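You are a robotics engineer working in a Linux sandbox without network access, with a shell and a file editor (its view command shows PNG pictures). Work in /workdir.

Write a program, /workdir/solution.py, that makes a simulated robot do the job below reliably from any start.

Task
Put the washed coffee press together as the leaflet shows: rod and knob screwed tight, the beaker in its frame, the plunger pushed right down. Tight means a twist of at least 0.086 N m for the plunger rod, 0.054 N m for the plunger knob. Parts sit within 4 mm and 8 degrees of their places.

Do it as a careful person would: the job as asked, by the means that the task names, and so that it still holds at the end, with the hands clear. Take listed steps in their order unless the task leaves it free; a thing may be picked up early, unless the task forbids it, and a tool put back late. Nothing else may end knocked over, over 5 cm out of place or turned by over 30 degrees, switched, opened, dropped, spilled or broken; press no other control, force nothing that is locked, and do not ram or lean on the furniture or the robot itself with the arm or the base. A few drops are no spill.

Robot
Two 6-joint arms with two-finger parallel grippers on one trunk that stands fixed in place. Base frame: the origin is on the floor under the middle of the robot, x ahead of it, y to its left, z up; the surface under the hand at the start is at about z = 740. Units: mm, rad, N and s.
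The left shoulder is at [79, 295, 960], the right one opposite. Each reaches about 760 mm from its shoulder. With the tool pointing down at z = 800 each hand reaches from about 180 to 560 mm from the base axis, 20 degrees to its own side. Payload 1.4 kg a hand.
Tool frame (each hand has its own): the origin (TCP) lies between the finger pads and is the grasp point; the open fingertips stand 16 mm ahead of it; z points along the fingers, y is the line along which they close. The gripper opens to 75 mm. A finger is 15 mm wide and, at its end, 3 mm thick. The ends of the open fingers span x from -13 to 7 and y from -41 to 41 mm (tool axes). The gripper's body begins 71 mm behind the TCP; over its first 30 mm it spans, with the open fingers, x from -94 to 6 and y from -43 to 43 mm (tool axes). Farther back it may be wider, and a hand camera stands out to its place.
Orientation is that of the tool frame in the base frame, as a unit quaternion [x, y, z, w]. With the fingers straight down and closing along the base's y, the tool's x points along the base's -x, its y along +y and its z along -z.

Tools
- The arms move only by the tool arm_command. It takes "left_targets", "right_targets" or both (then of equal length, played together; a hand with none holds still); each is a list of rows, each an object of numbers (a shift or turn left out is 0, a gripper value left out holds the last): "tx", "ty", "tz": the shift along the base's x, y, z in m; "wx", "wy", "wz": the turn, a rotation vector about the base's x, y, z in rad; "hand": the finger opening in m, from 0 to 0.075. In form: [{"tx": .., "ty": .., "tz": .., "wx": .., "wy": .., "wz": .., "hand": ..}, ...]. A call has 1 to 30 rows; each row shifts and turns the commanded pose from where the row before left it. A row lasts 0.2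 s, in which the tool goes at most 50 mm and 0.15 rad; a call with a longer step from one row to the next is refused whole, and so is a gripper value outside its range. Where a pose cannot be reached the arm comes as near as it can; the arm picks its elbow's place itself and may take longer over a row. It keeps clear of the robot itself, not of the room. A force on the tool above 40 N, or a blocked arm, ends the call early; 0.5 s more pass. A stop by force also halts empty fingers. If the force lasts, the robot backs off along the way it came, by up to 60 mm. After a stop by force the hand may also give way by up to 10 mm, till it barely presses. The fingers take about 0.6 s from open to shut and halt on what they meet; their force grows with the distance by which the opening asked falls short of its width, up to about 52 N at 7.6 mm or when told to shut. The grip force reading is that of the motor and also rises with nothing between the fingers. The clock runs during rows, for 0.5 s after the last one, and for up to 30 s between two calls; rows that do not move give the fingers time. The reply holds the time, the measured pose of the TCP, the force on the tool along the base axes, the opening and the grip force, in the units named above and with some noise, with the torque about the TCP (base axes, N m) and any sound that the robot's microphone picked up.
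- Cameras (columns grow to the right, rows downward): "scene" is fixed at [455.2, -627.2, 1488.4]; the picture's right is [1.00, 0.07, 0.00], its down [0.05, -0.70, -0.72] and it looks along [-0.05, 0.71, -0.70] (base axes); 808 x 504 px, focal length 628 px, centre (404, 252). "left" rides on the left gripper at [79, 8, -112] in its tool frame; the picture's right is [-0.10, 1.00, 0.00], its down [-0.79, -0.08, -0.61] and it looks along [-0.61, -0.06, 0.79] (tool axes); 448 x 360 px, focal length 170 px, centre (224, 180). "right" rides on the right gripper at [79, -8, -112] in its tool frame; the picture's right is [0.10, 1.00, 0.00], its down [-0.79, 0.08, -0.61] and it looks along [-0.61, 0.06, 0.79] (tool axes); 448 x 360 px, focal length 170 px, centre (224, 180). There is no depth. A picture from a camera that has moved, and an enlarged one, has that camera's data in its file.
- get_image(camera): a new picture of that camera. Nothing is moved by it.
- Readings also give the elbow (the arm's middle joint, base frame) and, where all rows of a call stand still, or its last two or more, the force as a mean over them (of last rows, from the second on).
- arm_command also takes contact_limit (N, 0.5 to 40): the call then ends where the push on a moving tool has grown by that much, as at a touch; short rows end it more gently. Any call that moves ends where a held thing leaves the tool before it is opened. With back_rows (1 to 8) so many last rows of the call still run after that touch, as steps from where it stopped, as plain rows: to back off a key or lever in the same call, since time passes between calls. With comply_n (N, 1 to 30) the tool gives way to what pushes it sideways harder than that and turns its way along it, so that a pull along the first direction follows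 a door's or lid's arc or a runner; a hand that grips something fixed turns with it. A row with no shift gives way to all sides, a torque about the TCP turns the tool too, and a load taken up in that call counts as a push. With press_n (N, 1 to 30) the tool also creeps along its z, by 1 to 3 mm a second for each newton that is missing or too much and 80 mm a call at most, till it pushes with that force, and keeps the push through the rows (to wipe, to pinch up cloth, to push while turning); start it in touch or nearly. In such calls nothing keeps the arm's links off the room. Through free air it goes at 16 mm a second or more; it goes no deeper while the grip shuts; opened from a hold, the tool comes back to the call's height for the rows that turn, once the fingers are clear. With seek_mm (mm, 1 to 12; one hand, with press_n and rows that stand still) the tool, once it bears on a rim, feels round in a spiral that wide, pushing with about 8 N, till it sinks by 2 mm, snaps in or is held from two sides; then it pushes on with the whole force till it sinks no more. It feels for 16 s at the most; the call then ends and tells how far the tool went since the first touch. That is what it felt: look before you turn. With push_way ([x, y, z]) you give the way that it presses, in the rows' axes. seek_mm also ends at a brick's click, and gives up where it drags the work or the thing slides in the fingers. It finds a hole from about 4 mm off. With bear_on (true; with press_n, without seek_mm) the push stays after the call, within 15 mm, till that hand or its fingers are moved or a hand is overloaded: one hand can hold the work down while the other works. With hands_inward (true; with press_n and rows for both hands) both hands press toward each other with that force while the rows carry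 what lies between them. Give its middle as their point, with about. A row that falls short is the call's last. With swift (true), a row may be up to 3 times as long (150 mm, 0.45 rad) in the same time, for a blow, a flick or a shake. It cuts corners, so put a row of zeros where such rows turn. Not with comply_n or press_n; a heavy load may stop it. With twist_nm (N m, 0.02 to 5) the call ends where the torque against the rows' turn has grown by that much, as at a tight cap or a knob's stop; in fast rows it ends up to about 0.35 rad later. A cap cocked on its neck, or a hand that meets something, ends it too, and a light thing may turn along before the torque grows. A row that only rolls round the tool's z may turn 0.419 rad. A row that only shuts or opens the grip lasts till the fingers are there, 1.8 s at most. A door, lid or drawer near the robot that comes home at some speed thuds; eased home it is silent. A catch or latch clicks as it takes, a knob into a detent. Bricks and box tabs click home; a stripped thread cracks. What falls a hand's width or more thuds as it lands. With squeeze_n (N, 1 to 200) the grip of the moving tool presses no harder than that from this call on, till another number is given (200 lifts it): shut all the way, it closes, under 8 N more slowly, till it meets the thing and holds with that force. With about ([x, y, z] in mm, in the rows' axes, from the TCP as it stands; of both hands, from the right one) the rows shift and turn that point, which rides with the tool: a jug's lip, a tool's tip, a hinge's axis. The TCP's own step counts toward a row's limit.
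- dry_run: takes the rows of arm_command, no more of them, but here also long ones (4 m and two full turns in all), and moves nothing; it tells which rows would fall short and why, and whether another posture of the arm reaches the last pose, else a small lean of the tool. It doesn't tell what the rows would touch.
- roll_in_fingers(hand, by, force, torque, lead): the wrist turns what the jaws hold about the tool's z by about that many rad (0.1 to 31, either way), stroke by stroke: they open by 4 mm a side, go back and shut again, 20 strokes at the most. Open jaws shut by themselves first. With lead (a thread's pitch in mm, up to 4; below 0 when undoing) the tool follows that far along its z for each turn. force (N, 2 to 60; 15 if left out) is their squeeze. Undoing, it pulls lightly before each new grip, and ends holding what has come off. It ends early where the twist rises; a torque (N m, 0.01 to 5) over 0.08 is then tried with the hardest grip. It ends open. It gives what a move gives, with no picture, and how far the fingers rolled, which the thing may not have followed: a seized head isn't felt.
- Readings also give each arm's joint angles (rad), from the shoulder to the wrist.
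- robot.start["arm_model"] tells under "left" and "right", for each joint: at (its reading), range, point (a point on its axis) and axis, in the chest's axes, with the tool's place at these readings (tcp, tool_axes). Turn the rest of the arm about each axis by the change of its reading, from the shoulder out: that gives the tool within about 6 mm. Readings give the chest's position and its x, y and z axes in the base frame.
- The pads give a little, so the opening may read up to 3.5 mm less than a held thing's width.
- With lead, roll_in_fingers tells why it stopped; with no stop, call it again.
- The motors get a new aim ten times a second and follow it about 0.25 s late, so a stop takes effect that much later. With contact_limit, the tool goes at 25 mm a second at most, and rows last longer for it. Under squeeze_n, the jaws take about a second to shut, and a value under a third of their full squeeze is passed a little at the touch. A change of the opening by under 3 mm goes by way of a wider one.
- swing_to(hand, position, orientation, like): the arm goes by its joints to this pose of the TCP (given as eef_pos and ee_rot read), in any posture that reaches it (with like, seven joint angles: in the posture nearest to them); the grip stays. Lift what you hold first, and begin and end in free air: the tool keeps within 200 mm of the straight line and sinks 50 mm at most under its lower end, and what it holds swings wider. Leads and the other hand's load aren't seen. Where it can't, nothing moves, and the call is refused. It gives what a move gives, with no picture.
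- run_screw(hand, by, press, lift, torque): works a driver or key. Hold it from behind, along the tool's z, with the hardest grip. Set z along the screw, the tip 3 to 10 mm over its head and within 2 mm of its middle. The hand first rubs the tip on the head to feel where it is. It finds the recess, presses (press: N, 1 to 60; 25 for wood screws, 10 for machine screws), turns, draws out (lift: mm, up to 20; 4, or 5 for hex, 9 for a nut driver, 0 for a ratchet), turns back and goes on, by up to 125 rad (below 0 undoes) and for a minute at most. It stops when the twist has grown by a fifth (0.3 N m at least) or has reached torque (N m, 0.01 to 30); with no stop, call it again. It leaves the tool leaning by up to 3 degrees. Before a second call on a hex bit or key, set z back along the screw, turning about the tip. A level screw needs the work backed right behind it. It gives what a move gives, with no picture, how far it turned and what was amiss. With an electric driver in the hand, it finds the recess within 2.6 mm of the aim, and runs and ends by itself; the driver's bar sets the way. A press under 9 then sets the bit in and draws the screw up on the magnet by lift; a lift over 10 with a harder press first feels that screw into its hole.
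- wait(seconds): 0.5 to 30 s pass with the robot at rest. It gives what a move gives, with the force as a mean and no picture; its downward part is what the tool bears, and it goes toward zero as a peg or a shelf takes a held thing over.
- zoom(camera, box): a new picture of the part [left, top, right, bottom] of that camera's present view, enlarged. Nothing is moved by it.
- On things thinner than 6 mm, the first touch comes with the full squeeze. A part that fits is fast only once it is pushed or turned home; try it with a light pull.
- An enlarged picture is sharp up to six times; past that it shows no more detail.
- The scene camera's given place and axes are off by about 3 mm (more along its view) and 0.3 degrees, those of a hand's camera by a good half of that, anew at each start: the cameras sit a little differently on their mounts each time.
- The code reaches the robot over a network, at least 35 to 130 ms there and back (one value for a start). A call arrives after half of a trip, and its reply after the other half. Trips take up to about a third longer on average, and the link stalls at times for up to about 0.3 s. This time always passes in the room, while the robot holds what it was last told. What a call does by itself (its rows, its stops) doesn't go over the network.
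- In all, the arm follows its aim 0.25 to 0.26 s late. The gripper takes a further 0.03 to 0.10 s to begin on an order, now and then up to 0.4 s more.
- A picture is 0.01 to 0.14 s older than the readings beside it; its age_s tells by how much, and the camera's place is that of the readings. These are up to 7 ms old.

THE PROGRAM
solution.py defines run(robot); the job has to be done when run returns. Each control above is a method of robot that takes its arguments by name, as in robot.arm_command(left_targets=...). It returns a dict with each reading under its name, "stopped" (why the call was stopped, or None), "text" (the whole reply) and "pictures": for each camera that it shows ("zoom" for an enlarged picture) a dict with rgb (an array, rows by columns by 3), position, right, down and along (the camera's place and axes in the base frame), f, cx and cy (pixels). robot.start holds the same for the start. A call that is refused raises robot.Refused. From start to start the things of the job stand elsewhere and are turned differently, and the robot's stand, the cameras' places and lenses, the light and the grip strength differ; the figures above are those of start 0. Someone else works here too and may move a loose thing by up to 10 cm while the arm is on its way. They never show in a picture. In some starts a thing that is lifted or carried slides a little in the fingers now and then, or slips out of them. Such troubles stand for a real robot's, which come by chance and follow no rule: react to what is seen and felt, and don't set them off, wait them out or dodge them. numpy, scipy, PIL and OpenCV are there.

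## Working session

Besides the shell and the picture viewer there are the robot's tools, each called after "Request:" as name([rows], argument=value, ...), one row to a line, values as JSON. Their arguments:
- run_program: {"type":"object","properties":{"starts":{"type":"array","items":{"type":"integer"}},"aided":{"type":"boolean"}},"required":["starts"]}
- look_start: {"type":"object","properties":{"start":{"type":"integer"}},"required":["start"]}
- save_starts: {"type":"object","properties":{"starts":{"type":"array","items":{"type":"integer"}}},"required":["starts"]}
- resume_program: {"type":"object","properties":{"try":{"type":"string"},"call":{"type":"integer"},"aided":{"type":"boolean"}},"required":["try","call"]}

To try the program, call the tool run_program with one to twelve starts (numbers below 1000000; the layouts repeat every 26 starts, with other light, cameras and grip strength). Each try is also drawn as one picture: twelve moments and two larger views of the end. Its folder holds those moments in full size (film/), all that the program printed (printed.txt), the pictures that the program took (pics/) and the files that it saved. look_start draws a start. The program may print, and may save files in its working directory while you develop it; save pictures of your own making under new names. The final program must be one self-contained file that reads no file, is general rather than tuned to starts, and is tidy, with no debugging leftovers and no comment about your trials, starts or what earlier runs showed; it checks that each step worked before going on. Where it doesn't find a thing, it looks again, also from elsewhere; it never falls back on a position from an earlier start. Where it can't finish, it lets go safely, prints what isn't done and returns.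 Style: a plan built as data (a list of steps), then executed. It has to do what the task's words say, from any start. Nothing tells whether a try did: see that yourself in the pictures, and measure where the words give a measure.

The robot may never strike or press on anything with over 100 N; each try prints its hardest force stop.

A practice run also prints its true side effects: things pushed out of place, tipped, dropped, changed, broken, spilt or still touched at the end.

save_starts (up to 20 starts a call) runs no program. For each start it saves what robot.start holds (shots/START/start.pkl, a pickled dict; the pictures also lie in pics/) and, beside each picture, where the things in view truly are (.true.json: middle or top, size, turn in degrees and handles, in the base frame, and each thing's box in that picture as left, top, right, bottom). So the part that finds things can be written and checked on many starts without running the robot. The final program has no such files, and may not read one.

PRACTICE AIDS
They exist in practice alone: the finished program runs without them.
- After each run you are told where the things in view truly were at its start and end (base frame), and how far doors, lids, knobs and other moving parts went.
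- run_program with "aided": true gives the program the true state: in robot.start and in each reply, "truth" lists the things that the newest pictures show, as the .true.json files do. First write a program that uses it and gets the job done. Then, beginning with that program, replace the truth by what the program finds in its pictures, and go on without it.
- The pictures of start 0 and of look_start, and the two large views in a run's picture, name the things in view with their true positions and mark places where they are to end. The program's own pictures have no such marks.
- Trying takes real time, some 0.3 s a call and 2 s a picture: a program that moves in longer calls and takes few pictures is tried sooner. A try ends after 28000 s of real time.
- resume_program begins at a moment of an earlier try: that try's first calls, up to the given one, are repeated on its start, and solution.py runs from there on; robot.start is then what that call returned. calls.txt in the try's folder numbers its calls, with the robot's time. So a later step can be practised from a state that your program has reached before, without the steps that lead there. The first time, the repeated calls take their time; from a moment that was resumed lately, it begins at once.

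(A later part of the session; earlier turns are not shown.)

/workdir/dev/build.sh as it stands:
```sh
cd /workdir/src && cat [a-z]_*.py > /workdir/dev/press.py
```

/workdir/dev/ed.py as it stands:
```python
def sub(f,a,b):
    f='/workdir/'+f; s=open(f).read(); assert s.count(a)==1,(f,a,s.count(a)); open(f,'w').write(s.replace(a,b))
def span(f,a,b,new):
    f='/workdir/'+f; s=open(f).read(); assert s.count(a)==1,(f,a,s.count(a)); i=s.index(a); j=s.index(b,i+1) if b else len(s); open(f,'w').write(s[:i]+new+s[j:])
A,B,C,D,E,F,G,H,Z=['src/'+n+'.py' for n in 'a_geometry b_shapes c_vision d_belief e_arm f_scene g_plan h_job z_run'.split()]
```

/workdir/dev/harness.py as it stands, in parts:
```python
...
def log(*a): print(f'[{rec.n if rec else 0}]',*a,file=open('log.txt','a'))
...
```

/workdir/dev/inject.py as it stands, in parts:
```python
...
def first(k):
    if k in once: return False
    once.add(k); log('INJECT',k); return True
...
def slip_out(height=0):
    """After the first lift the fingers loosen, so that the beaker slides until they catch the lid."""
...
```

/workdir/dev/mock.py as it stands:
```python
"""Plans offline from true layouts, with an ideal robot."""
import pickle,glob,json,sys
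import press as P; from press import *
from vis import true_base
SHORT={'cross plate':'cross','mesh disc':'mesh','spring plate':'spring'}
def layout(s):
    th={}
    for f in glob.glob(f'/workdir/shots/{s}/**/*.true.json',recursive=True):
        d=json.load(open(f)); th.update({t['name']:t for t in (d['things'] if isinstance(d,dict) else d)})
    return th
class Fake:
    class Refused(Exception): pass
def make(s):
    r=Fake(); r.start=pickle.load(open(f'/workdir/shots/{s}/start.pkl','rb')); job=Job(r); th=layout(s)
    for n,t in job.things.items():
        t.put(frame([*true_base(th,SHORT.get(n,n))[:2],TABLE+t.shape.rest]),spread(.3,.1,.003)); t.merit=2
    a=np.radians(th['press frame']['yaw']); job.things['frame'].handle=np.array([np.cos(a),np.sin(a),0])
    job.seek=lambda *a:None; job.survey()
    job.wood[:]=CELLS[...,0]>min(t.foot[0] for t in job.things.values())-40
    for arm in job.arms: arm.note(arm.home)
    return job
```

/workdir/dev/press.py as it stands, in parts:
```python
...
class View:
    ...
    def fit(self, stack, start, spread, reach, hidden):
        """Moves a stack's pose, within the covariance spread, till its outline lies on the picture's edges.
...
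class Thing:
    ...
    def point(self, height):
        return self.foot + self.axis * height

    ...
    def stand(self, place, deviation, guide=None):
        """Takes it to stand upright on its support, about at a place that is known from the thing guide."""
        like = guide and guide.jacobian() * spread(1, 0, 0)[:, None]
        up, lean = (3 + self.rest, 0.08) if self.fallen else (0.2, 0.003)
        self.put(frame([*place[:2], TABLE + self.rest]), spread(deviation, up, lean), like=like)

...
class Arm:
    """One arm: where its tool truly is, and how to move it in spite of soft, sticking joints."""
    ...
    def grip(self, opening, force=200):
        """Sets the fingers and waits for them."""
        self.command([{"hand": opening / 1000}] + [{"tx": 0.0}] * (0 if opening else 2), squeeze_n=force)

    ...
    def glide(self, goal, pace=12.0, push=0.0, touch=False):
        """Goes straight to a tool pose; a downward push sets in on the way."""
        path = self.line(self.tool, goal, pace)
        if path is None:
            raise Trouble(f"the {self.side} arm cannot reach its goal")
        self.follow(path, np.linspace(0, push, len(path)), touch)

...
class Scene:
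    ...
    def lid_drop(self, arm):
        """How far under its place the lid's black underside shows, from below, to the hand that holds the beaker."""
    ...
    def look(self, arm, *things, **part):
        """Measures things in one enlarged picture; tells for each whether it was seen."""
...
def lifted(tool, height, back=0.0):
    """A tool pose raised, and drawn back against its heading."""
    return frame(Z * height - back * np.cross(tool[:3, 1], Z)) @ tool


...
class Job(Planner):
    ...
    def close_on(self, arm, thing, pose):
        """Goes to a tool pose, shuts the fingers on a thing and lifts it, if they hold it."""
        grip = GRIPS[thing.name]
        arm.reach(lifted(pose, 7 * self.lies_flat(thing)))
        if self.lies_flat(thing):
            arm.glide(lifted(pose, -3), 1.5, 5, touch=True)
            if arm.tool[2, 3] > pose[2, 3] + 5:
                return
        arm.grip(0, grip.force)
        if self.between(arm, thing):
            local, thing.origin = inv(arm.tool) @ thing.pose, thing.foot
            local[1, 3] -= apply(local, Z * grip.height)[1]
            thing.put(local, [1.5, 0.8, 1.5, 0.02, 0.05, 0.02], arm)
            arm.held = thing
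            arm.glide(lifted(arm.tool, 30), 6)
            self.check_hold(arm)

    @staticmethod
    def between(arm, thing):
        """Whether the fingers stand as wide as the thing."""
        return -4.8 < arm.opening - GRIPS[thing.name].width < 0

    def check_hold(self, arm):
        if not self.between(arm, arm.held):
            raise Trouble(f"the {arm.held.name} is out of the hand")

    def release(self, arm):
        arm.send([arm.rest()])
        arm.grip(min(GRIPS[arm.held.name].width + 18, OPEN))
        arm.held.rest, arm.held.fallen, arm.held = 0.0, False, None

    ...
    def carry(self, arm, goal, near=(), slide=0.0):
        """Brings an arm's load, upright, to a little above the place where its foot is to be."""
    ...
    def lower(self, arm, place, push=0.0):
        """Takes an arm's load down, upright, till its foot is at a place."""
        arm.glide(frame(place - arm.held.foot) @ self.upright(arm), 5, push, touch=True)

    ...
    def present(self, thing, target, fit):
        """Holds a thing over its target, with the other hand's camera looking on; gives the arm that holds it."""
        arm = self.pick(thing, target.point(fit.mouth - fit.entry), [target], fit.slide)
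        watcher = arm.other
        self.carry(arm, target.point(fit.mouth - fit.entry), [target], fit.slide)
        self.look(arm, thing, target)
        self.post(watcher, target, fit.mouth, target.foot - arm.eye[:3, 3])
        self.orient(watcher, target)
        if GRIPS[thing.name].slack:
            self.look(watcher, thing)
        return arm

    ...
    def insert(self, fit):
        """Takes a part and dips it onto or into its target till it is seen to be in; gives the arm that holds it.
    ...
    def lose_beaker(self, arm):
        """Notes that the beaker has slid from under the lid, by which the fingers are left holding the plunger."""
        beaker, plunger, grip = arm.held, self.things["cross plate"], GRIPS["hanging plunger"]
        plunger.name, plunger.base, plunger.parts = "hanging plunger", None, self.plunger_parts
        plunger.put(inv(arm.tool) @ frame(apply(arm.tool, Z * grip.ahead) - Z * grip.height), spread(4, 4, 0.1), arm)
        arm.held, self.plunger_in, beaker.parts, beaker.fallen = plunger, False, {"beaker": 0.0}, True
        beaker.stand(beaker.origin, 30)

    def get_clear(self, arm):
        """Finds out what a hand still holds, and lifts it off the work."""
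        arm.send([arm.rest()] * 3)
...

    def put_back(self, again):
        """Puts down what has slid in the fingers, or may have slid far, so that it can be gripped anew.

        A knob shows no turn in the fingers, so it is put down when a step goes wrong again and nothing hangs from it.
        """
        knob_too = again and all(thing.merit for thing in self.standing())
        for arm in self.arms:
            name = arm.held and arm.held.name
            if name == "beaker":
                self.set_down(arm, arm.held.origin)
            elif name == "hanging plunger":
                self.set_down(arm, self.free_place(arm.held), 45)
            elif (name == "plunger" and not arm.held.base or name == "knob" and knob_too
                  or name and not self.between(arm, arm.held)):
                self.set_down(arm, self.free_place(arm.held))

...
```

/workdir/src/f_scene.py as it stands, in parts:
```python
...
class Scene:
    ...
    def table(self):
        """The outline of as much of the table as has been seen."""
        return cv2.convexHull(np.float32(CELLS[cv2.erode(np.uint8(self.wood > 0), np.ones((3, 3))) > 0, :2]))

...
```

```bash
cd /workdir; sed -n 316,345p src/h_job.py; cat src/e_arm.py
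```

```text
            moves = (lambda: self.dip(arm, target, fit, sight * shift * fit.tolerance),
                     lambda: arm.descend(thing.point(fit.entry), 6), lambda: arm.wiggle(thing.point(fit.entry), 3))
            for move in moves if again else moves[:2]:
                move()
                if self.entered(arm, target, fit):
                    return arm
            arm.glide(lifted(arm.tool, 14), 6)
        raise Trouble(f"the {thing.name} does not go onto the {target.name}")

    def slide(self, arm, base, fit):
        """Takes a load that has entered its base on down, then pushes it home; the base centres itself on it."""
        thing, end = arm.held, fit.mouth - fit.entry - fit.slide
        for force in (0, fit.push, 1.5 * fit.push + 3, 2 * fit.push + 4):
            with suppress(Trouble):
                self.lower(arm, base.point(end), force)
            base.stand(thing.foot, 2, thing)
            home = force >= fit.push and (thing.foot - base.foot)[2] < end + (3 if fit.push else 8)
            if home or not self.between(arm, thing):
                break

    def leave(self, arm, base, level):
        """Lets a part go on its base and draws the hand off."""
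        thing = arm.held
        self.release(arm)
        thing.mount(base, level, 2)
        arm.glide(lifted(arm.tool, *GRIPS[thing.name].clear(max(45, base.point(base.height + 35)[2] - arm.tool[2, 3]))))

    def measure(self, eyes, thing, doubt):
        """Measures the level at which a thing sits on its base; tells whether it was seen."""
        base = thing.base
# ---------------------------------------------------------------- moving an arm

OPEN = 75.0
# For each joint: N m a rad of lead, rad of friction a N m of load, and the deviation of its play.
STIFFNESS = np.array([80, 80, 80, 10, 10, 10])
GEAR_FRICTION = np.array([0, 1.9, 1.9, 0, 0, 0]) / 1000
PLAY = np.array([2.5, 2, 2, 2.5, 2.5, 4]) / 1000
# The corner of the fingers' ends that is lowest in a leaning hand, in the tool's frame.
FINGERTIP = np.array([5, 0, 16])
# Balls that cover an arm: (link, x, y, z, radius) in a link's frame, (x, y, z, radius) in the tool's.
LINK_BALLS = ((1, 0, 0, 100, 45), (1, 0, 0, 180, 45), (1, 0, 0, 264, 55), (2, -60, 0, 60, 45), (2, -60, 0, 130, 36),
              (2, -60, 0, 190, 36), (2, -60, 0, 245, 38), (3, -65, 0, 73, 44), (4, 0, 0, 0, 38))
HAND_BALLS = ((-44, 0, -125, 35), (-15, 24, -86, 27), (-15, -24, -86, 27), (-72, 24, -86, 27), (-72, -24, -86, 27),
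              (30, 0, -135, 14), (58, 0, -132, 14), (84, 0, -124, 25))
FINGER_BALLS = ((0, 2, 11, 6), (-4, 4, 0, 10), (-10, 7, -17, 15), (-13, 11, -38, 18), (-38, 11, -36, 18),
                (-14, 13, -56, 18), (-45, 13, -56, 18), (-74, 13, -56, 18))


class Arm:
    """One arm: where its tool truly is, and how to move it in spite of soft, sticking joints."""

    def __init__(self, robot, side, belief):
        self.robot, self.side, self.belief = robot, side, belief
        self.outward = 1 if side == "left" else -1
        self.base = np.array(robot.start["chest position"]) + [60, 300 * self.outward, 0.2]
        self.offset = belief.add(np.full(6, 0.03))
        self.gain = belief.add(np.full(6, 0.015))
        self.sag = belief.add([1e-5, 0.002, 0.002, 0.008, 0.008, 1e-5], [0, 0.001, 0.001, 0.008, 0.008, 0])
        self.play = belief.add(PLAY)
        self.mount = belief.add(spread(1.8, 1.8, 0.003))
        # How far an aim must lead each joint, forth and back, to keep it moving and to break it loose.
        self.drag = np.array([[8, 7.5, 4.5, 17, 19, 16], [-7, -11.5, -11.5, -20, -18, -16]]) / 1000
        self.kick = np.array([[14, 27, 22, 21, 20, 20], [14, 32, 28, 21, 20, 20]]) / 1000
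        self.other, self.held, self.angles = None, None, None
        self.take(robot.start)
        self.aim = self.angles
        picture = robot.start["pictures"][side]
        self.lens = inv(Posture(self.base, self.angles).tool) @ camera_pose(picture)
        self.focal, self.size = picture["f"], np.array(picture["rgb"].shape[1::-1])
        self.tone = wood_tone(picture["rgb"])

    def take(self, reply):
        """Takes the readings of a reply; the tool's position refines the rounded joint angles."""
        angles = np.delete(reply[self.side + "_joint angles"], 2) - [0, 0, 0, 0, np.pi / 2, 0]
        angles = angles * np.where([1, 0, 0, 0, 1, 1], -self.outward, 1)
        posture = Posture(self.base, angles)
        jacobian = posture.jacobian(posture.tool[:3, 3])[:3]
        miss = reply[self.side + "_eef_pos"] - posture.tool[:3, 3]
        self.note(angles + np.linalg.solve(jacobian.T @ jacobian + 300 ** 2 * np.eye(6), jacobian.T @ miss))
        self.opening, self.twist = reply[self.side + "_opening"], reply[self.side + "_moment"][2]

    def note(self, angles):
        if self.angles is not None:
            travel = abs(angles - self.angles).max()
            self.belief.fade(self.play, np.exp(-travel / 0.1 - 0.05 * min(1, travel / 0.005)), PLAY)
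        self.angles, self.torque = angles, Posture(self.base, angles).weight()

    # ---- the true pose

    def terms(self, angles, torque):
        """The errors of the joint readings: each is a block of the belief times a factor."""
        return (self.offset, 1), (self.play, 1), (self.gain, angles - [0, .4, 1.6, .8, 0, 0]), (self.sag, torque)

    def error(self, angles, torque):
        return sum(self.belief.mean[index] * factor for index, factor in self.terms(angles, torque))

    @property
    def true_angles(self):
        return self.angles + self.error(self.angles, self.torque)

    @property
    def posture(self):
        return Posture(self.base, self.true_angles)

    @property
    def tool(self):
        return self.posture.tool

    @property
    def eye(self):
        return self.tool @ moved(self.lens, self.belief.mean[self.mount])

    @property
    def home(self):
        """True joint angles at which the arm is out of the way, and holds its load upright."""
        tilt = np.clip(np.arccos(-self.held.local[2, 2]) if self.held else 0, 0.35, 1.3)
        return solve(self.base, pointing([230 + 175 * np.sin(tilt), 300 * self.outward, 1030], 0, tilt))

    def jacobian(self, point, of_camera=False):
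        """How a point on the hand, or one fixed to its camera, moves with the belief."""
        result, posture = np.zeros((6, len(self.belief.mean))), self.posture
        for index, factor in self.terms(self.angles, self.torque):
            result[:, index] = posture.jacobian(point) * factor
        if of_camera:
            axes = posture.tool[:3, :3]
            result[:, self.mount] = np.block([[axes, np.cross(axes.T, point - self.eye[:3, 3]).T], [0 * axes, axes]])
        return result

    def reading_for(self, true_angles):
        angles = true_angles - self.error(self.angles, self.torque)
        for _ in range(2):
            angles = true_angles - self.error(angles, Posture(self.base, angles).weight())
        return angles

    def solve(self, tool, margin=0.0):
        """True joint angles for a tool pose, or None where the joints cannot give it."""
        angles = solve(self.base, tool)
        if angles is None:
            return None
        reading = angles - self.belief.mean[self.offset]
        return angles if np.all((reading > LOWEST + margin) & (reading < HIGHEST - margin)) else None

    def balls(self, true_angles, opening):
        """Balls (x, y, z, radius) that cover the links and the hand, and others that cover the fingers."""
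        posture = Posture(self.base, true_angles)
        links = [(*apply(posture.frames[link], centre), radius) for link, *centre, radius in LINK_BALLS]
        hand, fingers = np.array(HAND_BALLS, float), np.array(FINGER_BALLS) + [0, opening / 2, 0, 0]
        fingers = np.vstack([fingers, fingers * [1, -1, 1, 1]])
        for balls in (hand, fingers):
            balls[:, :3] = apply(posture.tool, balls[:, :3])
        return np.vstack([links, hand]), fingers, posture.tool

    # ---- commands

    def command(self, rows, **options):
        """Plays rows and takes the readings of both arms, since the one at rest creeps."""
        reply = self.robot.arm_command(**{self.side + "_targets": rows}, **options)
        self.take(reply)
        self.other.take(reply)
        if reply["stopped"] or "out of reach" in reply["text"]:
            self.anchor()
            raise Trouble(f"the {self.side} arm {reply['stopped'] or 'fell short'}")

    def send(self, aims, swift=False):
        """Leads the motors through joint aims, a row or more for each."""
        rows, last = [], Posture(self.base, self.aim).tool
        for aim in aims:
            whole = difference(Posture(self.base, aim).tool, last)
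            count = int(max(norm(whole[:3]) / 45, norm(whole[3:]) / 0.14) / (3 if swift else 1)) + 1
            for between in np.linspace(self.aim, aim, count + 1)[1:]:
                pose = Posture(self.base, between).tool
                step = difference(pose, last) / [1000, 1000, 1000, 1, 1, 1]
                rows.append(dict(zip(("tx", "ty", "tz", "wx", "wy", "wz"), step.tolist())))
                last = pose
            self.aim = aim
        for first in range(0, len(rows), 30):
            self.command(rows[first:first + 30], swift=swift)

    def grip(self, opening, force=200):
        """Sets the fingers and waits for them."""
        self.command([{"hand": opening / 1000}] + [{"tx": 0.0}] * (0 if opening else 2), squeeze_n=force)

    def bearing(self, angles, push=0.0):
        """How far the aims must lie from the joints to bear the load and to push down with a force."""
        posture = Posture(self.base, angles)
        weight = 9.81 * sum(shape.mass for shape, _ in self.held.stack) if self.held else 0
        return posture.jacobian(posture.tool[:3, 3])[2] * (weight - push) / 1000 / STIFFNESS

    def rest(self, push=0.0):
        """Aims that leave the joints where they are."""
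        return self.angles + self.drag.mean(0) + self.bearing(self.angles, push)

    def leads(self, path, push=0.0):
        """Aims for a path of true joint angles; each leads its joint by its friction, which grows with its load."""
        aims, last, lead = [], self.angles, self.drag.mean(0)
        for angles, force in zip(map(self.reading_for, path), np.broadcast_to(push, len(path))):
            step, last = angles - last, angles
            forth, back = self.drag + np.outer([1, -1], GEAR_FRICTION * abs(Posture(self.base, angles).weight()))
            lead = np.where(step > 2e-4, forth, np.where(step < -2e-4, back, lead))
            aims.append(angles + lead + self.bearing(angles, force))
        return aims

    def follow(self, path, push=0.0, touch=False, swift=False):
        """Goes through true joint angles and comes to rest at the last.

        Unless it is meant to touch, it learns from what it fell short, or finds that something is in the way.
        """
        aims, end, run = self.leads(path, push), self.reading_for(path[-1]), np.zeros(6)
        for step in np.diff([self.true_angles, *path], axis=0):
            run = np.where(run * step < 0, 0, run) + step
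        self.send(aims + [aims[-1]] * 2 + [end + self.drag.mean(0) + self.bearing(end, np.max(push))], swift)
        if touch:
            return
        if norm(difference(Posture(self.base, path[-1]).tool, self.tool)[:3]) > 18:
            self.anchor()
            raise Trouble(f"something is in the way of the {self.side} arm")
        miss = np.clip(end - self.angles, -0.02, 0.02) * (abs(run) > 0.015)
        self.drag += miss * (0.15 + 0.3 * np.array([run > 0, run < 0]))

    def line(self, start, goal, pace=12.0):
        """True joint angles along the straight line between two tool poses, or None out of reach."""
        step = difference(goal, start)
        count = int(max(norm(step[:3]) / pace, norm(step[3:]) / 0.1)) + 2
        path = [self.solve(moved(start, step * share), -0.06) for share in np.linspace(0, 1, count + 1)[1:]]
        return None if any(angles is None for angles in path) else path

    def swing(self, tool, centre):
        """How far to the left of the way from the shoulder to centre a tool pose heads."""
        return (heading(tool) - np.arctan2(*(centre - self.base)[1::-1]) + np.pi) % (2 * np.pi) - np.pi

    def swung(self, tool, centre, swing):
        """A tool pose turned to a swing, about the upright through centre."""
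        return spun(tool, centre, Z * (swing - self.swing(tool, centre)))

    def arc(self, tool, centre, *swings, pace=0.22):
        """True joint angles that take a tool pose from the present swing through others, as far as they reach."""
        ends = [self.swing(self.tool, centre), *swings]
        path = [self.solve(self.swung(tool, centre, swing), -0.06) for first, last in zip(ends, ends[1:])
                for swing in np.linspace(first, last, int(abs(last - first) / pace) + 3)[1:]]
        return [angles for angles in path if angles is not None] or [self.true_angles]

    def glide(self, goal, pace=12.0, push=0.0, touch=False):
        """Goes straight to a tool pose; a downward push sets in on the way."""
        path = self.line(self.tool, goal, pace)
        if path is None:
            raise Trouble(f"the {self.side} arm cannot reach its goal")
        self.follow(path, np.linspace(0, push, len(path)), touch)

    def anchor(self):
        """Gives the aims anew as a pose, since rows only ever shift them."""
        self.aim = self.rest()
        pose = Posture(self.base, self.aim).tool
        with suppress(self.robot.Refused):
            self.take(self.robot.swing_to(hand=self.side, position=pose[:3, 3].tolist(),
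                                          orientation=Rotation.from_matrix(pose[:3, :3]).as_quat().tolist()))

    def nudge(self, step):
        """Turns joints by a few mrad with one short pulse, and learns how hard they stick."""
        before, way = self.angles, np.sign(step) * (abs(step) > 3e-4)
        index = (way < 0).astype(int), np.arange(6)
        size = np.minimum(abs(step), 0.012)
        self.send([self.rest() + way * (self.kick[index] + size / 0.35), self.rest()])
        short = size - (self.angles - before) * way
        self.kick[index] += abs(way) * np.clip(1.5 * short, -0.005, 0.004)

    def trim(self, point, goal, free, tolerance):
        """Brings a point of the hand onto the line through goal along free, chiefly with the wrist."""
        local, across = apply(inv(self.tool), point), np.eye(3) - np.outer(free, free) / (free @ free)
        for _ in range(6):
            point = apply(self.tool, local)
            miss = across @ (goal - point)
            if norm(miss) < tolerance:
                return
            ease = np.array([0, 0, .08, 1, 1, 0])
            jacobian = across @ self.posture.jacobian(point)[:3] * ease
            self.nudge(ease * np.linalg.solve(jacobian.T @ jacobian + np.eye(6), jacobian.T @ miss))

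    def reach(self, goal, tolerance=1.5):
        """Glides to a tool pose and works off what the joints fell short."""
        for again in range(4):
            self.glide(goal)
            miss = goal[:3, 3] - self.tool[:3, 3]
            if abs(miss @ goal[:3, 2]) < tolerance and norm(miss) < 5:
                break
            if again and norm(miss) > 9:
                raise Trouble(f"the {self.side} arm falls short of its goal")
        self.trim(self.tool[:3, 3], goal[:3, 3], goal[:3, 2], tolerance / 2)

    def descend(self, point, depth):
        """Takes a point of the hand down by the shoulder alone; the other joints stick, which keeps the way true."""
        shoulder = np.eye(6)[1] / -self.posture.jacobian(point)[2, 1]
        self.follow([self.true_angles + shoulder * down for down in np.linspace(0, depth, 9)[1:]], touch=True)

    def wiggle(self, centre, push):
        """Twists the tool to and fro about the upright through centre while it pushes down."""
        now = self.swing(self.tool, centre)
        self.follow(self.arc(self.tool, centre, now + 0.3, now - 0.3, now, pace=0.11), push, touch=True)
```

```bash
cd /workdir; cat dev/inject.py; cat dev/dev_solution.py; cat dev/sim.py | head -80; cat dev/sm.sh dev/lg.sh; cat dev/hooks.py | head -150
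```

```text
"""Deliberate faults, to exercise the recoveries."""
from harness import *
import press as P
from press import *
once=set()
def first(k):
    if k in once: return False
    once.add(k); log('INJECT',k); return True
def slid(mm):
    f=Job.close_on
    def g(s,arm,t,pose):
        if t.name=='beaker' and first('slide'):
            f(s,arm,t,lifted(pose,mm))
            if t.holder: s.belief.mean[t.index][:3]+=arm.tool[:3,:3].T@(Z*mm)
        else: f(s,arm,t,pose)
    Job.close_on=g
def not_hanging(name):
    f=Job.hangs
    def g(s,arm,base,level):
        p=base.foot
        if arm.held.name==name and first('hangs'): base.stand(p,6); return False
        return f(s,arm,base,level)
    Job.hangs=g
def lost(name):
    f=Job.align
    def g(s,arm,*a,**k):
        r=f(s,arm,*a,**k)
        if arm.held.name==name and first('lost'+name): raise Trouble('injected')
        return r
    Job.align=g
def slip_out(height=0):
    """After the first lift the fingers loosen, so that the beaker slides until they catch the lid."""
    f=Job.close_on
    def g(s,arm,t,pose):
        f(s,arm,t,pose)
        if t.name=='beaker' and t.holder and first('slipout'):
            if height: arm.glide(lifted(arm.tool,height),6)
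            arm.grip(67.5); arm.glide(lifted(arm.tool,55-height),6,touch=True); arm.grip(0,35); log('opening now',arm.opening)
    Job.close_on=g
import sys; sys.path.insert(0,'/workdir/dev')
import harness as H, hooks
def run(robot): H.run(robot)
"""Runs the whole plan with an ideal robot and ideal sight, to test the planning."""
import sys,traceback,time; sys.path.insert(0,'/workdir/dev')
import os; os.environ['OMP_NUM_THREADS']='1'; os.environ['OPENBLAS_NUM_THREADS']='1'
from mock import *
np.set_printoptions(precision=2,suppress=True,linewidth=200)
notes=[]; cur={}
def send(s,aims,swift=False):
    s.note(s.reading_for(cur['end']) if cur.get('end') is not None else s.angles); cur['end']=None
Arm.send=send
L=Arm.leads
def leads(s,path,push=0.): cur['end']=path[-1]; cur['rows']=cur.get('rows',0)+len(path); return [s.angles]
Arm.leads=leads
Arm.anchor=lambda s:None
def trim(s,point,goal,free,tol):
    miss=(np.eye(3)-np.outer(free,free)/(free@free))@(goal-point); s.note(s.reading_for(solve(s.base,frame(miss)@s.tool)))
Arm.trim=trim
def grip(s,o,f=200):
    if o: s.opening=o
    else:
        t=min([t for t in cur['job'].things.values() if t.known and t.name in GRIPS],key=lambda t:norm(t.point(GRIPS[t.name].height)-s.tool[:3,3])); s.opening=GRIPS[t.name].width-2
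Arm.grip=grip
Scene.look=lambda s,arm,*th,**k:[True]*len(th)
Job.hangs=lambda *a:True
Scene.orient=lambda *a:None
S=Job.stroke
def stroke(s,arm,path,p):
    a=abs(path[0]-path[-1])[5]; S(arm,path,p); cur['n']=cur.get('n',0)+1; cur['ang']=a; return .1+.2*(cur['n']>4)
Job.stroke=stroke
SE=Job.measure
def measure(s,eyes,t,d): t.level=min(t.level,cur['fit'].seat); return SE(s,eyes,t,d)
Job.measure=measure
CG=Job.choose_grasp
def cg(s,t,*a):
    r=CG(s,t,*a); notes.append(f'{t.name[:2]}:{r[0].side[0]}{np.arccos(-r[1][2,2]):.2f}'); return r
Job.choose_grasp=cg
def variant(s,k):
    job=make(s)
    if k:
        rng=np.random.default_rng(1000*s+k); T=job.things
        if k%2:
            for t in T.values(): t.put(frame(t.foot*[1,-1,1]),spread(.3,.1,.003))
        shift=np.r_[rng.uniform(-20,20),rng.uniform(-30,30),0]
        for t in T.values(): t.put(frame(t.foot+shift),spread(.3,.1,.003))
        for n in rng.permutation(['cross plate','lid','knob','frame','beaker'])[:2]:
            for _ in range(50):
                a=rng.uniform(0,7); p=T[n].foot+rng.uniform(30,90)*np.array([np.cos(a),np.sin(a),0])
                if 260<p[0]<660 and all(norm((p-o.foot)[:2])>o.shape.radius+T[n].shape.radius+45+25*('frame' in (o.name,n)) for o in T.values() if o is not T[n]): T[n].put(frame(p),spread(.3,.1,.003)); break
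        for _ in range(50):
            a=rng.uniform(0,7); T['frame'].handle=np.array([np.cos(a),np.sin(a),0])
            if all(norm((T['frame'].foot+75*T['frame'].handle-o.foot)[:2])>o.shape.radius+20 for o in T.values() if o.name!='frame'): break
        job.survey()
    return job
def one(sk):
    s,k=sk; notes.clear(); cur.clear(); job=cur['job']=variant(s,k); t0=time.time(); ok=True
    try:
        for label,step,*a in PLAN[1:]:
            cur.update(n=0,fit=a[0] if a else None); step(job,*a)
            if step is Job.tighten: notes.append('sw%.1f'%cur['ang'])
            if step is Job.make_room: notes.append(str([int(norm((job.things['cross plate'].foot-a.base)[:2])) for a in job.arms]))
    except Trouble as e: notes.append(f'FAIL {step.__name__}: {e} @'+traceback.extract_tb(sys.exc_info()[2])[-2].name); ok=False; pickle.dump(job.things and {n:(t.foot,t.known) for n,t in job.things.items()},open(f'/workdir/tmp/fail{s}_{k}.pkl','wb'))
    except Exception as e: notes.append(traceback.format_exc()[-500:]); ok=False
    return ok,f'{s}/{k} {time.time()-t0:.0f}s '+' '.join(notes)
if __name__=='__main__':
    from multiprocessing import Pool
    ks=eval(sys.argv[1]); ss=eval(sys.argv[2]) if len(sys.argv)>2 else range(13)
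    res=Pool(2).map(one,[(s,k) for k in ks for s in ss],1)
    for ok,t in res:
        if not ok or len(res)<=13: print(t if len(res)<=13 else t.split()[0]+' '+t[t.find('FAIL'):])
    print(sum(r[0] for r in res),'of',len(res))
#!/bin/sh
# sm.sh RUN : one summary a start
for d in /workdir/runs/$1_start*; do echo "== ${d##*/} $(cat $d/printed.txt | tr '\n' ' ' | cut -c1-200)"
awk '/STEP/{st=$3} /TROUBLE|GIVE|FAIL|RELOC|TEXT|STOP/{print "  s" st, $0} ' $d/log.txt | sed -E "s/'_run_module_as_main', |'_run_code', |'<module>', //g" | cut -c1-150
awk '/STEP/{st=$3; if(st==5||st==8) printf "\n  %s:", st==5?"rod":"knob"} /stroke/{if(st==5||st==8) printf " %s/%s", lv, substr($5,2)} /level/{lv=$5} /hangs/{h=h " " $3} /wiggle/{w=w " s" st} /slid/{s=s " " $4} /level (plunger|beaker|lid|mesh|spring)/{l=l " " $(NF>7&&($3=="mesh"||$3=="spring")?6:5)} END{print "\n  hangs" h, "| wiggle" w, "| slid" s, "| levels" l}' $d/log.txt | sed 1d
done
#!/bin/sh
# lg.sh RUN [from-call [to-call]] : the log without the routine lines
f=$(ls -d /workdir/runs/$1* | tail -1)/log.txt
awk -v a=${2:-0} -v b=${3:-99999} '{n=$1; gsub(/[][]/,"",n); if (n+0>=a && n+0<=b) print}' $f | grep -v -E "${SKIP:-^\[[0-9]+\]   +(nudge|grip|glide|travel|[lr] [a-z ]+ ok|spot)|\]  rel}" | sed -E 's/ +/ /g' | cut -c1-${W:-170}
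from harness import *
import harness as H
from press import *
D=[1,1,1,57,57,57]
wrap(Job,'choose_grasp',lambda r,s,t,*a:log('grasp',t.name,r[0].side,'tilt %.2f'%np.arccos(-r[1][2,2]),r[0].solve(r[1])*57.3))
wrap(Arm,'grip',lambda r,s,o,*a,**k:log('  grip',s.side[0],o,'->',s.opening))
wrap(Arm,'glide',lambda r,s,g,*a,**k:log('  glide',s.side[0],'miss',difference(g,s.tool)*D))
st={}
Arm.support=0
wrap(Arm,'take',lambda r,s,reply:setattr(s,'support',reply[s.side+'_wrist_force'][2]))
wrap(Scene,'lid_drop',lambda r,s,a:log('LID DROP',r,a.opening))
wrap(Arm,'nudge',lambda r,s,d:log('  nudge',(d*1e3)[2:5],((s.angles-st['q'])*1e3)),lambda s,d:st.update(q=s.angles))
wrap(Arm,'descend',lambda r,s,p,d:log('descend %.1f'%d))
wrap(Scene,'refit',lambda r,s,a,v,t:log('   refit',t.name,r,t.foot-st['p']),lambda s,a,v,t:st.update(p=t.foot))
wrap(Arm,'wiggle',lambda r,s,*d:log('wiggle'))
wrap(Planner,'travel',lambda r,s,a,g:log('  travel',a.side[0],g[:3,3],'miss',difference(g,a.tool)*D))
wrap(Job,'watch',lambda r,s,a,t,m,**k:log(' rel',a.held.point(m.entry)-t.point(m.mouth),'lean',lean_between(a.held.axis,t.axis)[:2]*57.3))
wrap(Job,'align',lambda r,s,*a:log('aligned %.1f'%r))
wrap(Job,'measure',lambda r,s,e,t,*a:log('level',t.name,r,'%.1f'%t.level,t.base.foot[:2]))
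wrap(Job,'slide',lambda r,s,a,b,*k:log('slid to %.1f'%(a.held.foot-b.foot)[2],a.support))
_st=Job.stroke
def stroke(s,a,path,p):
    r=_st(a,path,p); log('stroke %.1f twist %.2f'%(abs(path[0]-path[-1])[5],r)); return r
Job.stroke=stroke
wrap(Job,'hangs',lambda r,s,a,b,l:log('hangs',r,a.held.foot-b.foot))
wrap(Job,'relocate',None,lambda s,a,t:log('RELOCATE',t.name))
wrap(Job,'insert',lambda r,s,t,*a,**k:log('inserted'))
last=[]
def tinit(s,*a): Exception.__init__(s,*a); last[:]=[a[0],[f.name for f in traceback.extract_stack()[-12:-1] if f.name not in('g','run','attempt')]]; log('TROUBLE',*last)
Trouble.__init__=tinit
wrap(Job,'recover',None,lambda s:log('RECOVER'))
wrap(Job,'lose_beaker',None,lambda s,a:log('LOSE BEAKER',a.opening))
wrap(Job,'set_down',None,lambda s,a,p,*k:log('SET DOWN',a.held.name,p))
```

```bash
cd /workdir; cp -r src src_old12; cd dev; python3 - <<'E'
from ed import *
sub(H,'''        """Goes to a tool pose, shuts the fingers on a thing and lifts it, if they hold it."""''',
'''        """Goes to a tool pose, shuts the fingers on a thing and lifts it; a beaker that slides is let go again."""''')
sub(H,'''            arm.glide(lifted(arm.tool, 30), 6)
            self.check_hold(arm)
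''','''            arm.glide(lifted(arm.tool, 30), 6)
            drop = self.lid_drop(arm) if self.plunger_in else 0
            if drop > 12:
                self.lower(arm, thing.origin + Z * (min(drop, 30) - 2))
                self.release(arm)
                thing.stand(thing.origin, 4)
            else:
                self.check_hold(arm)
''')
sub(H,'''        self.carry(arm, target.point(fit.mouth - fit.entry), [target], fit.slide)
        self.look(arm, thing, target)
''','''        self.carry(arm, target.point(fit.mouth - fit.entry), [target], fit.slide)
        self.check_hold(arm)
        self.look(arm, thing, target)
''')
sub(H,'''        beaker.stand(beaker.origin, 30)

''','''        beaker.stand(beaker.origin, 30)
        self.put_back()

''')
sub(H,'def put_back(self, again):','def put_back(self, again=False):')
sub(H,'''"""Notes that the beaker has slid from under the lid, by which the fingers are left holding the plunger."""''',
'''"""Puts down the plunger, which the fingers are left holding by its lid once the beaker has slid away."""''')
sub('dev/sim.py','Scene.orient=lambda *a:None','Scene.orient=lambda *a:None\nScene.lid_drop=lambda *a:0')
E
sh build.sh; awk 'length>120' press.py; timeout 550 python3 sim.py '[0]'
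```

```text
0/0 3s cr:l0.26 [464, 339] me:r0.26 sp:l0.26 ro:l0.26 sw3.0 li:r0.55 kn:r0.26 sw3.0 be:l1.18 [457, 330] pl:r0.55 be:l1.18
1/0 3s cr:r0.26 [405, 411] me:l0.26 sp:l0.40 ro:l0.70 sw3.0 li:r0.55 kn:r0.26 sw3.0 [391, 409] pl:r0.55 be:r1.22
2/0 4s cr:r0.26 [509, 318] me:r0.26 sp:r0.40 ro:l0.55 sw3.0 li:r0.55 kn:r0.26 sw3.0 [505, 300] pl:r0.55 be:r1.18
3/0 3s [415, 425] me:l0.26 sp:l0.55 ro:l0.55 sw3.0 li:l0.55 kn:r0.26 sw3.0 [398, 425] pl:r0.90 be:r1.18
4/0 3s [443, 415] me:l0.26 sp:l0.55 ro:l0.26 sw3.0 li:l0.55 kn:r0.26 sw3.0 [426, 414] pl:r0.55 be:r1.22
5/0 4s cr:r0.26 [438, 360] me:l0.26 sp:l0.40 ro:l0.55 sw3.0 li:r0.55 kn:r0.26 sw3.0 [424, 358] pl:r0.55 be:l1.22
6/0 3s cr:r0.26 [462, 402] me:l0.26 sp:l0.55 ro:l0.40 sw3.0 li:r0.55 kn:r0.26 sw3.0 [449, 398] pl:r0.55 be:r1.18
7/0 3s cr:l0.55 [385, 469] me:l0.26 sp:l0.40 ro:l0.55 sw3.0 li:r0.55 kn:l0.26 sw3.0 [368, 466] pl:r0.55 be:r1.18
8/0 3s cr:l0.26 [496, 500] me:l0.26 sp:l0.40 ro:l0.70 sw3.0 li:l0.70 kn:r0.40 sw2.7 [480, 495] pl:r0.55 be:r1.18
9/0 4s cr:r0.26 [436, 343] me:l0.26 sp:l0.55 ro:l0.55 sw3.0 li:r0.55 kn:r0.26 sw3.0 [422, 342] pl:r0.55 be:l1.22
10/0 3s cr:l0.26 [458, 463] me:l0.26 sp:l0.40 ro:l0.70 sw3.0 li:r0.55 kn:r0.40 sw3.0 [443, 457] pl:r0.70 be:r1.22
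11/0 3s cr:r0.26 [389, 452] me:l0.26 sp:l0.40 ro:l0.26 sw3.0 li:r0.55 kn:r0.26 sw3.0 [374, 449] pl:r0.55 be:l1.18
12/0 3s cr:l0.26 [439, 423] me:l0.26 sp:l0.40 ro:l0.55 sw3.0 li:l0.55 kn:r0.26 sw3.0 be:r1.22 [422, 421] pl:l0.70 be:r1.18
13 of 13
```

```bash
cd /workdir; cat src/g_plan.py; SKIP='nudge|spot' W=150 dev/lg.sh 050_start24 | grep -n -E 'STEP|TROUBLE|LOSE|SET DOWN|RECOVER' | head -30
```

```text
# ---------------------------------------------------------------- choosing poses and ways

def gap_to_columns(balls, columns):
    """The least clearance between balls (x, y, z, radius) and upright cylinders (x, y, radius, top)."""
    if not len(columns) or not len(balls):
        return np.inf
    out = norm(balls[:, None, :2] - columns[:, :2], axis=2) - columns[:, 2]
    up = balls[:, 2:3] - columns[:, 3]
    return (np.hypot(np.maximum(out, 0), np.maximum(up, 0)) + np.minimum(np.maximum(out, up), 0) - balls[:, 3:]).min()


def gap_to_trunk(balls):
    """The least clearance from the robot's beam, its shoulders and its mast."""
    x, y, z, radius = balls.T
    gaps = np.array([np.maximum(x - 157, z - 880), np.maximum(x - 125, z - 1030), np.hypot(x, y) - 100])
    return (gaps - radius).min()


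def lifted(tool, height, back=0.0):
    """A tool pose raised, and drawn back against its heading."""
    return frame(Z * height - back * np.cross(tool[:3, 1], Z)) @ tool


class Planner(Scene):
    """Finds poses and ways that keep the arms clear of the things and of each other."""

    def gauge(self, arm, opening, touching=(), load=None, alone=False, sink=0.0):
        """A function that gives an arm's least clearance at true joint angles.

        The fingers and the load (a thing and its pose in the hand) may meet the things in touching, and then
        the table and the fixtures too, but for those that rise beside a fallen thing. With alone, the other arm is
        taken to be out of the way; with sink, to be about to come down that far.
        """
        others = [column for thing in self.standing(touching) for column in thing.columns()]
        near = [column for thing in touching if not thing.holder for column in thing.columns()]
        handles = [column for thing in self.standing() for column in thing.handle_columns()]
        floor = min((thing.foot[2] + 4 for thing in touching if thing.fallen and not thing.holder), default=np.inf)
        beside = [(x, y, radius - 14, top) for x, y, radius, top in self.fixtures if top > floor]
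        loose = others + (beside if touching else self.fixtures)
        for_links, for_fingers = np.array(others + near + handles + self.fixtures), np.array(loose + handles)
        for_load = np.array(loose + [column for thing in self.standing(touching) for column in thing.handle_columns()])
        other = arm.other
        facing = np.vstack(other.balls(other.home if alone else other.true_angles, other.opening)[:2])
        if other.held and not alone:
            facing = np.vstack([facing, other.held.balls(other.held.pose)])
        if sink:
            facing = np.vstack([facing, facing - [0, 0, sink, 0]])
        carried = np.zeros((0, 4))
        if load:
            thing, pose = load
            carried = np.vstack([thing.balls(pose @ frame(-Z * drop)) for drop in {0, GRIPS[thing.name].slack}])

        def gap(angles):
            links, fingers, tool = arm.balls(angles, opening)
            cargo = np.c_[apply(tool, carried[:, :3]), carried[:, 3]]
            both = np.vstack([links, fingers, cargo])
            low = links if touching else both
            apart = norm(both[:, None, :3] - facing[:, :3], axis=2) - both[:, 3:] - facing[:, 3]
            return min(gap_to_columns(links, for_links), gap_to_columns(fingers, for_fingers),
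                       gap_to_columns(cargo, for_load), gap_to_trunk(both[6:]),
                       (low[:, 2] - low[:, 3]).min() - TABLE, apart.min() - 10)
        return gap

    @staticmethod
    def strain(angles):
        """How awkward joint angles are."""
        return (0.3 * angles[5] ** 2 + angles[4] ** 2 + 10 * max(0, 1.15 - angles[2]) ** 2
                + 4 * max(0, abs(angles[3]) - 1.15) ** 2)

    def stance(self, arm, tool, centre, gap, shifts, headings=()):
        """The best turn of a tool pose about the upright through centre, as (cost, pose); no pose if none fits.

        The pose must also fit when it is lifted and drawn back by each of the shifts, and have one of the headings,
        if there are any.
        """
        best, poses = (np.inf, None), [spun(tool, centre, Z * (yaw - heading(tool))) for yaw in headings]
        for pose in poses or [arm.swung(tool, centre, swing) for swing in np.linspace(-1.5, 1.5, 21)]:
            path = [arm.solve(lifted(pose, *shift), 0.05) for shift in [(0, 0), *shifts]]
            if any(angles is None for angles in path) or max(map(self.strain, path)) > best[0]:
                continue
            room = min(map(gap, path))
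            cost = max(map(self.strain, path)) + 12 / max(room, 1)
            if room > 3 and cost < best[0]:
                best = cost, pose
        return best

    @staticmethod
    def sweep(arm, tool, centre, gap, swing):
        """The swings, leftmost and rightmost, to which a tool pose can turn from a swing and keep clear."""
        ends = []
        for step in (0.2, -0.2):
            end = swing
            while abs(end + step) < 1.65:
                angles = arm.solve(arm.swung(tool, centre, end + step), 0.06)
                if angles is None or angles[2] < 0.8 or gap(angles) < 8:
                    break
                end += step
            ends.append(end)
        return ends

    @staticmethod
    def raised(arm, pose, height):
        """The pose lifted to a height, and drawn towards the shoulder as far as it must be to be reached."""
        pose = lifted(pose, max(0, height - pose[2, 3]))
        inward = unit((arm.base - pose[:3, 3]) * [1, 1, 0])
        for shift in range(0, 200, 10):
            for lean in (0, 0.15, 0.3):
                nearer = moved(pose, np.r_[inward * shift, np.cross(Z, inward) * lean * (shift > 0)])
                if arm.solve(nearer, 0.03) is not None:
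                    return nearer
        return pose

    @staticmethod
    def exits(arm, angles, gap):
        """The three roomiest short ways, as true joint angles, that lead out of a tight place."""
        found, height = [], Posture(arm.base, angles).tool[2, 3]
        for step in product((-.5, -.25, 0, .25, .5), *[(-.2, 0, .2)] * 3, [0], [0]):
            way = np.linspace(angles, angles + step, 9)
            if np.all((way[-1] > LOWEST) & (way[-1] < HIGHEST)) and Posture(arm.base, way[-1]).tool[2, 3] > height - 30:
                rooms = np.array([gap(between) for between in way])
                if rooms.min() > min(rooms[0], 8) - 3:
                    found.append((min(rooms[1:].min(), 20) + min(rooms[-1], 60) / 3 - 5 * norm(step), list(way)))
        return [way for _, way in sorted(found, key=lambda option: -option[0])[:3]]

    def bridge(self, arm, first, last, gap):
        """True joint angles that lead up, across and down from the first to the last, or None."""
        ends = [Posture(arm.base, angles).tool for angles in (first, last)]
        floor, best = min(gap(first), gap(last), 15) - 4, (8, None)
        for height in (0, 860, 910, 960, 1010, 1060, 1110) if arm.held else (930, 980, 1030, 1080, 1120, 0):
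            up, down = (arm.line(pose, self.raised(arm, pose, height), 25) for pose in ends)
            if up is None or down is None:
                continue
            count = int(max(abs(down[-1] - up[-1]) / [.06, .06, .07, .1, .1, .12])) + 2
            across = list(np.linspace(up[-1], down[-1], count + 1)[1:])
            room = min(map(gap, across))
            if room > best[0] and min(map(gap, up + down)) > floor:
                best = room, up + across + down[-2::-1]
                if room > 35:
                    break
        return best[1]

    def route(self, arm, goal):
        """True joint angles that lead clear of everything to a tool pose, or None."""
        gap = self.gauge(arm, arm.opening, load=arm.held and (arm.held, arm.held.local))
        end = arm.solve(goal, -0.06)
        if end is None:
            return None

        def ends():
            yield [arm.true_angles], [end]
            outs, backs = ([[angles], *self.exits(arm, angles, gap)] for angles in (arm.true_angles, end))
            yield from islice(product(outs, backs), 1, None)

        for out, back in ends():
            between = self.bridge(arm, out[-1], back[-1], gap)
            if between:
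                return out[1:] + between + back[::-1]

    def travel(self, arm, goal):
        path = self.route(arm, goal)
        if path is None:
            self.retire(arm.other)
            path = self.route(arm, goal)
        if path is None:
            raise Trouble(f"no free way for the {arm.side} arm")
        arm.follow(path)
        arm.anchor()

    def retire(self, arm):
        """Takes an arm back to its own side."""
        if abs(arm.true_angles - arm.home).max() > 0.15:
            path = self.route(arm, Posture(arm.base, arm.home).tool)
            if path is None:
                raise Trouble(f"no free way back for the {arm.side} arm")
            arm.follow(path)

    def lookout(self, arm, points, things, across=None, tilts=(0.55, 0.75, 0.95, 1.15, 1.3)):
        """A tool pose from which an arm's camera sees points on the things, if it can be at right angles to across."""
        centre, other = points.mean(0), arm.other
        gap, back = self.gauge(arm, arm.opening, sink=45), inv(other.tool)
        solids = [([x, y, 0], [(0, radius, 0, top)]) for thing in self.standing(things) for x, y, radius, top in
                  thing.columns() + thing.handle_columns()]
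        radial, best = np.arctan2(*(centre - arm.base)[1::-1]), (np.inf, None)
        for swing, tilt, distance in product(np.linspace(-1.2, 1.2, 13), tilts, (200, 240, 290, 350)):
            axes = pointing(centre, radial + swing, tilt)[:3, :3]
            sight = axes @ unit(Z - 0.1 * X)
            eye = centre - sight * distance
            pose = frame(eye - axes @ arm.lens[:3, 3], axes)
            angles = arm.solve(pose, 0.05)
            if angles is None:
                continue
            cost = distance / 200 + 0.3 * self.strain(angles) + 4 * (tilt - 0.8) ** 2
            if across is not None:
                cost += 3 * (unit(sight[:2]) @ unit(across[:2])) ** 2
            if cost < best[0]:
                hidden = [hidden_by_hand(other.opening, apply(back, points), apply(back, eye))]
                hidden += [hidden_by_solids(solid, points - origin, eye - origin, 3) for origin, solid in solids]
                room = gap(angles)
                cost += 4 * np.any(hidden, 0).mean() + 15 / max(room, 1)
                if room > 20 and cost < best[0]:
                    best = cost, pose
        if best[1] is None:
            raise Trouble(f"the {arm.side} camera finds no place to look from")
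        return best[1]

    def free_place(self, thing):
        """A place among the parts that is roomy, well in from the table's edge and near both arms."""
        columns = [column for other in self.standing([thing]) for column in other.columns() + other.handle_columns()]
        columns = np.array(columns + self.fixtures)
        table, among = self.table(), cv2.convexHull(np.float32([other.foot[:2] for other in self.standing()]))
        grid = product(range(250, 600, 8), range(-300, 301, 8))
        places = np.array([thing.foot[:2], *(spot for spot in grid if cv2.pointPolygonTest(among, spot, True) > -50)])
        inland = np.array([cv2.pointPolygonTest(table, tuple(place), True) for place in places])
        gaps = norm(places[:, None] - columns[:, :2], axis=2) - columns[:, 2]
        crowding = np.maximum(np.where(columns[:, 3] > TABLE + 50, 100, 60) - gaps, 0).max(1)
        reach = np.array([norm(places - arm.base[:2], axis=1) for arm in self.arms]).max(0)
        cost = norm(np.maximum([crowding / 20, (reach - 440) / 30, (65 - inland) / 12], 0), axis=0) ** 2
        cost += 100 * (gaps.min(1) < 42)
        cost[0] -= 0.7
        return np.r_[places[cost.argmin()], TABLE]


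1:[0] STEP 0 find the parts t 0 12:43:40
195:[65] STEP 1 stand the cross plate within reach of both hands t 141.6 12:47:04
205:[75] SET DOWN cross plate [290. 20. 740.]
212:[84] STEP 2 lay the mesh disc on the cross plate t 177.2 12:47:50
270:[135] STEP 3 lay the spring plate on the mesh disc t 240.9 12:49:27
318:[169] STEP 4 set the rod on its thread t 290.6 12:50:33
361:[209] STEP 5 screw the rod tight t 361.9 12:52:45
462:[314] STEP 6 slide the lid onto the rod t 552.7 12:58:29
514:[352] STEP 7 set the knob on its thread t 618.7 13:00:43
566:[401] STEP 8 screw the knob tight, and by it the rod once more t 688.8 13:03:16
706:[549] STEP 9 bring the beaker nearer if it stands far off t 927.2 13:10:17
707:[549] STEP 10 push the plunger right down in the beaker t 927.2 13:10:17
789:[603] STEP 11 stand the beaker in its frame t 1007.7 13:12:55
811:[623] TROUBLE the beaker is out of the hand ['seat_beaker', 'stack', 'insert', '<lambda>', 'dip', 'align', 'watch', 'check_hold']
812:[623] RECOVER
819:[631] LOSE BEAKER 52.9
825:[636] SET DOWN hanging plunger [426. -68. 740.]
829:[638] TROUBLE the left arm stopped in row 15 (right hand): the held thing left the tool; the commanded pose is now the measured one ['put_back', 'set_
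840:[646] TROUBLE the plunger is out of the hand ['seat_beaker', 'sink_plunger', 'insert', '<lambda>', 'dip', 'align', 'watch', 'check_hold']
841:[646] RECOVER
962:[735] TROUBLE the plunger is not where it was ['seat_beaker', 'sink_plunger', 'insert', 'present', 'pick', 'relocate']
963:[735] RECOVER
1085:[825] TROUBLE the plunger is not where it was ['seat_beaker', 'sink_plunger', 'insert', 'present', 'pick', 'relocate']
1086:[825] RECOVER
1208:[915] TROUBLE the plunger is not where it was ['seat_beaker', 'sink_plunger', 'insert', 'present', 'pick', 'relocate']
1209:[915] RECOVER
1330:[1004] TROUBLE the plunger is not where it was ['seat_beaker', 'sink_plunger', 'insert', 'present', 'pick', 'relocate']
1331:[1004] RECOVER
```

```bash
cd /workdir; cat >> dev/inject.py <<'E'
def slip_first():
    """During the first lift the fingers are loose, so that the beaker stays on the table."""
    f=Arm.glide
    def g(arm,goal,*a,**k):
        if arm.held and arm.held.name=='beaker' and 'lid' in arm.held.parts and first('slipfirst'):
            arm.grip(67.5); f(arm,goal,*a,**k); arm.grip(0,48); log('opening now',arm.opening)
        else: f(arm,goal,*a,**k)
    Arm.glide=g
E
cat > solution.py <<'E'
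import sys; sys.path.insert(0,'/workdir/dev')
import harness as H, hooks, inject
def run(robot):
    inject.slip_first(); inject.slip_out(); H.run(robot)
E
df -h /workdir | tail -1
```

```text
/dev/vda        252G   14G   69G  17% /
```

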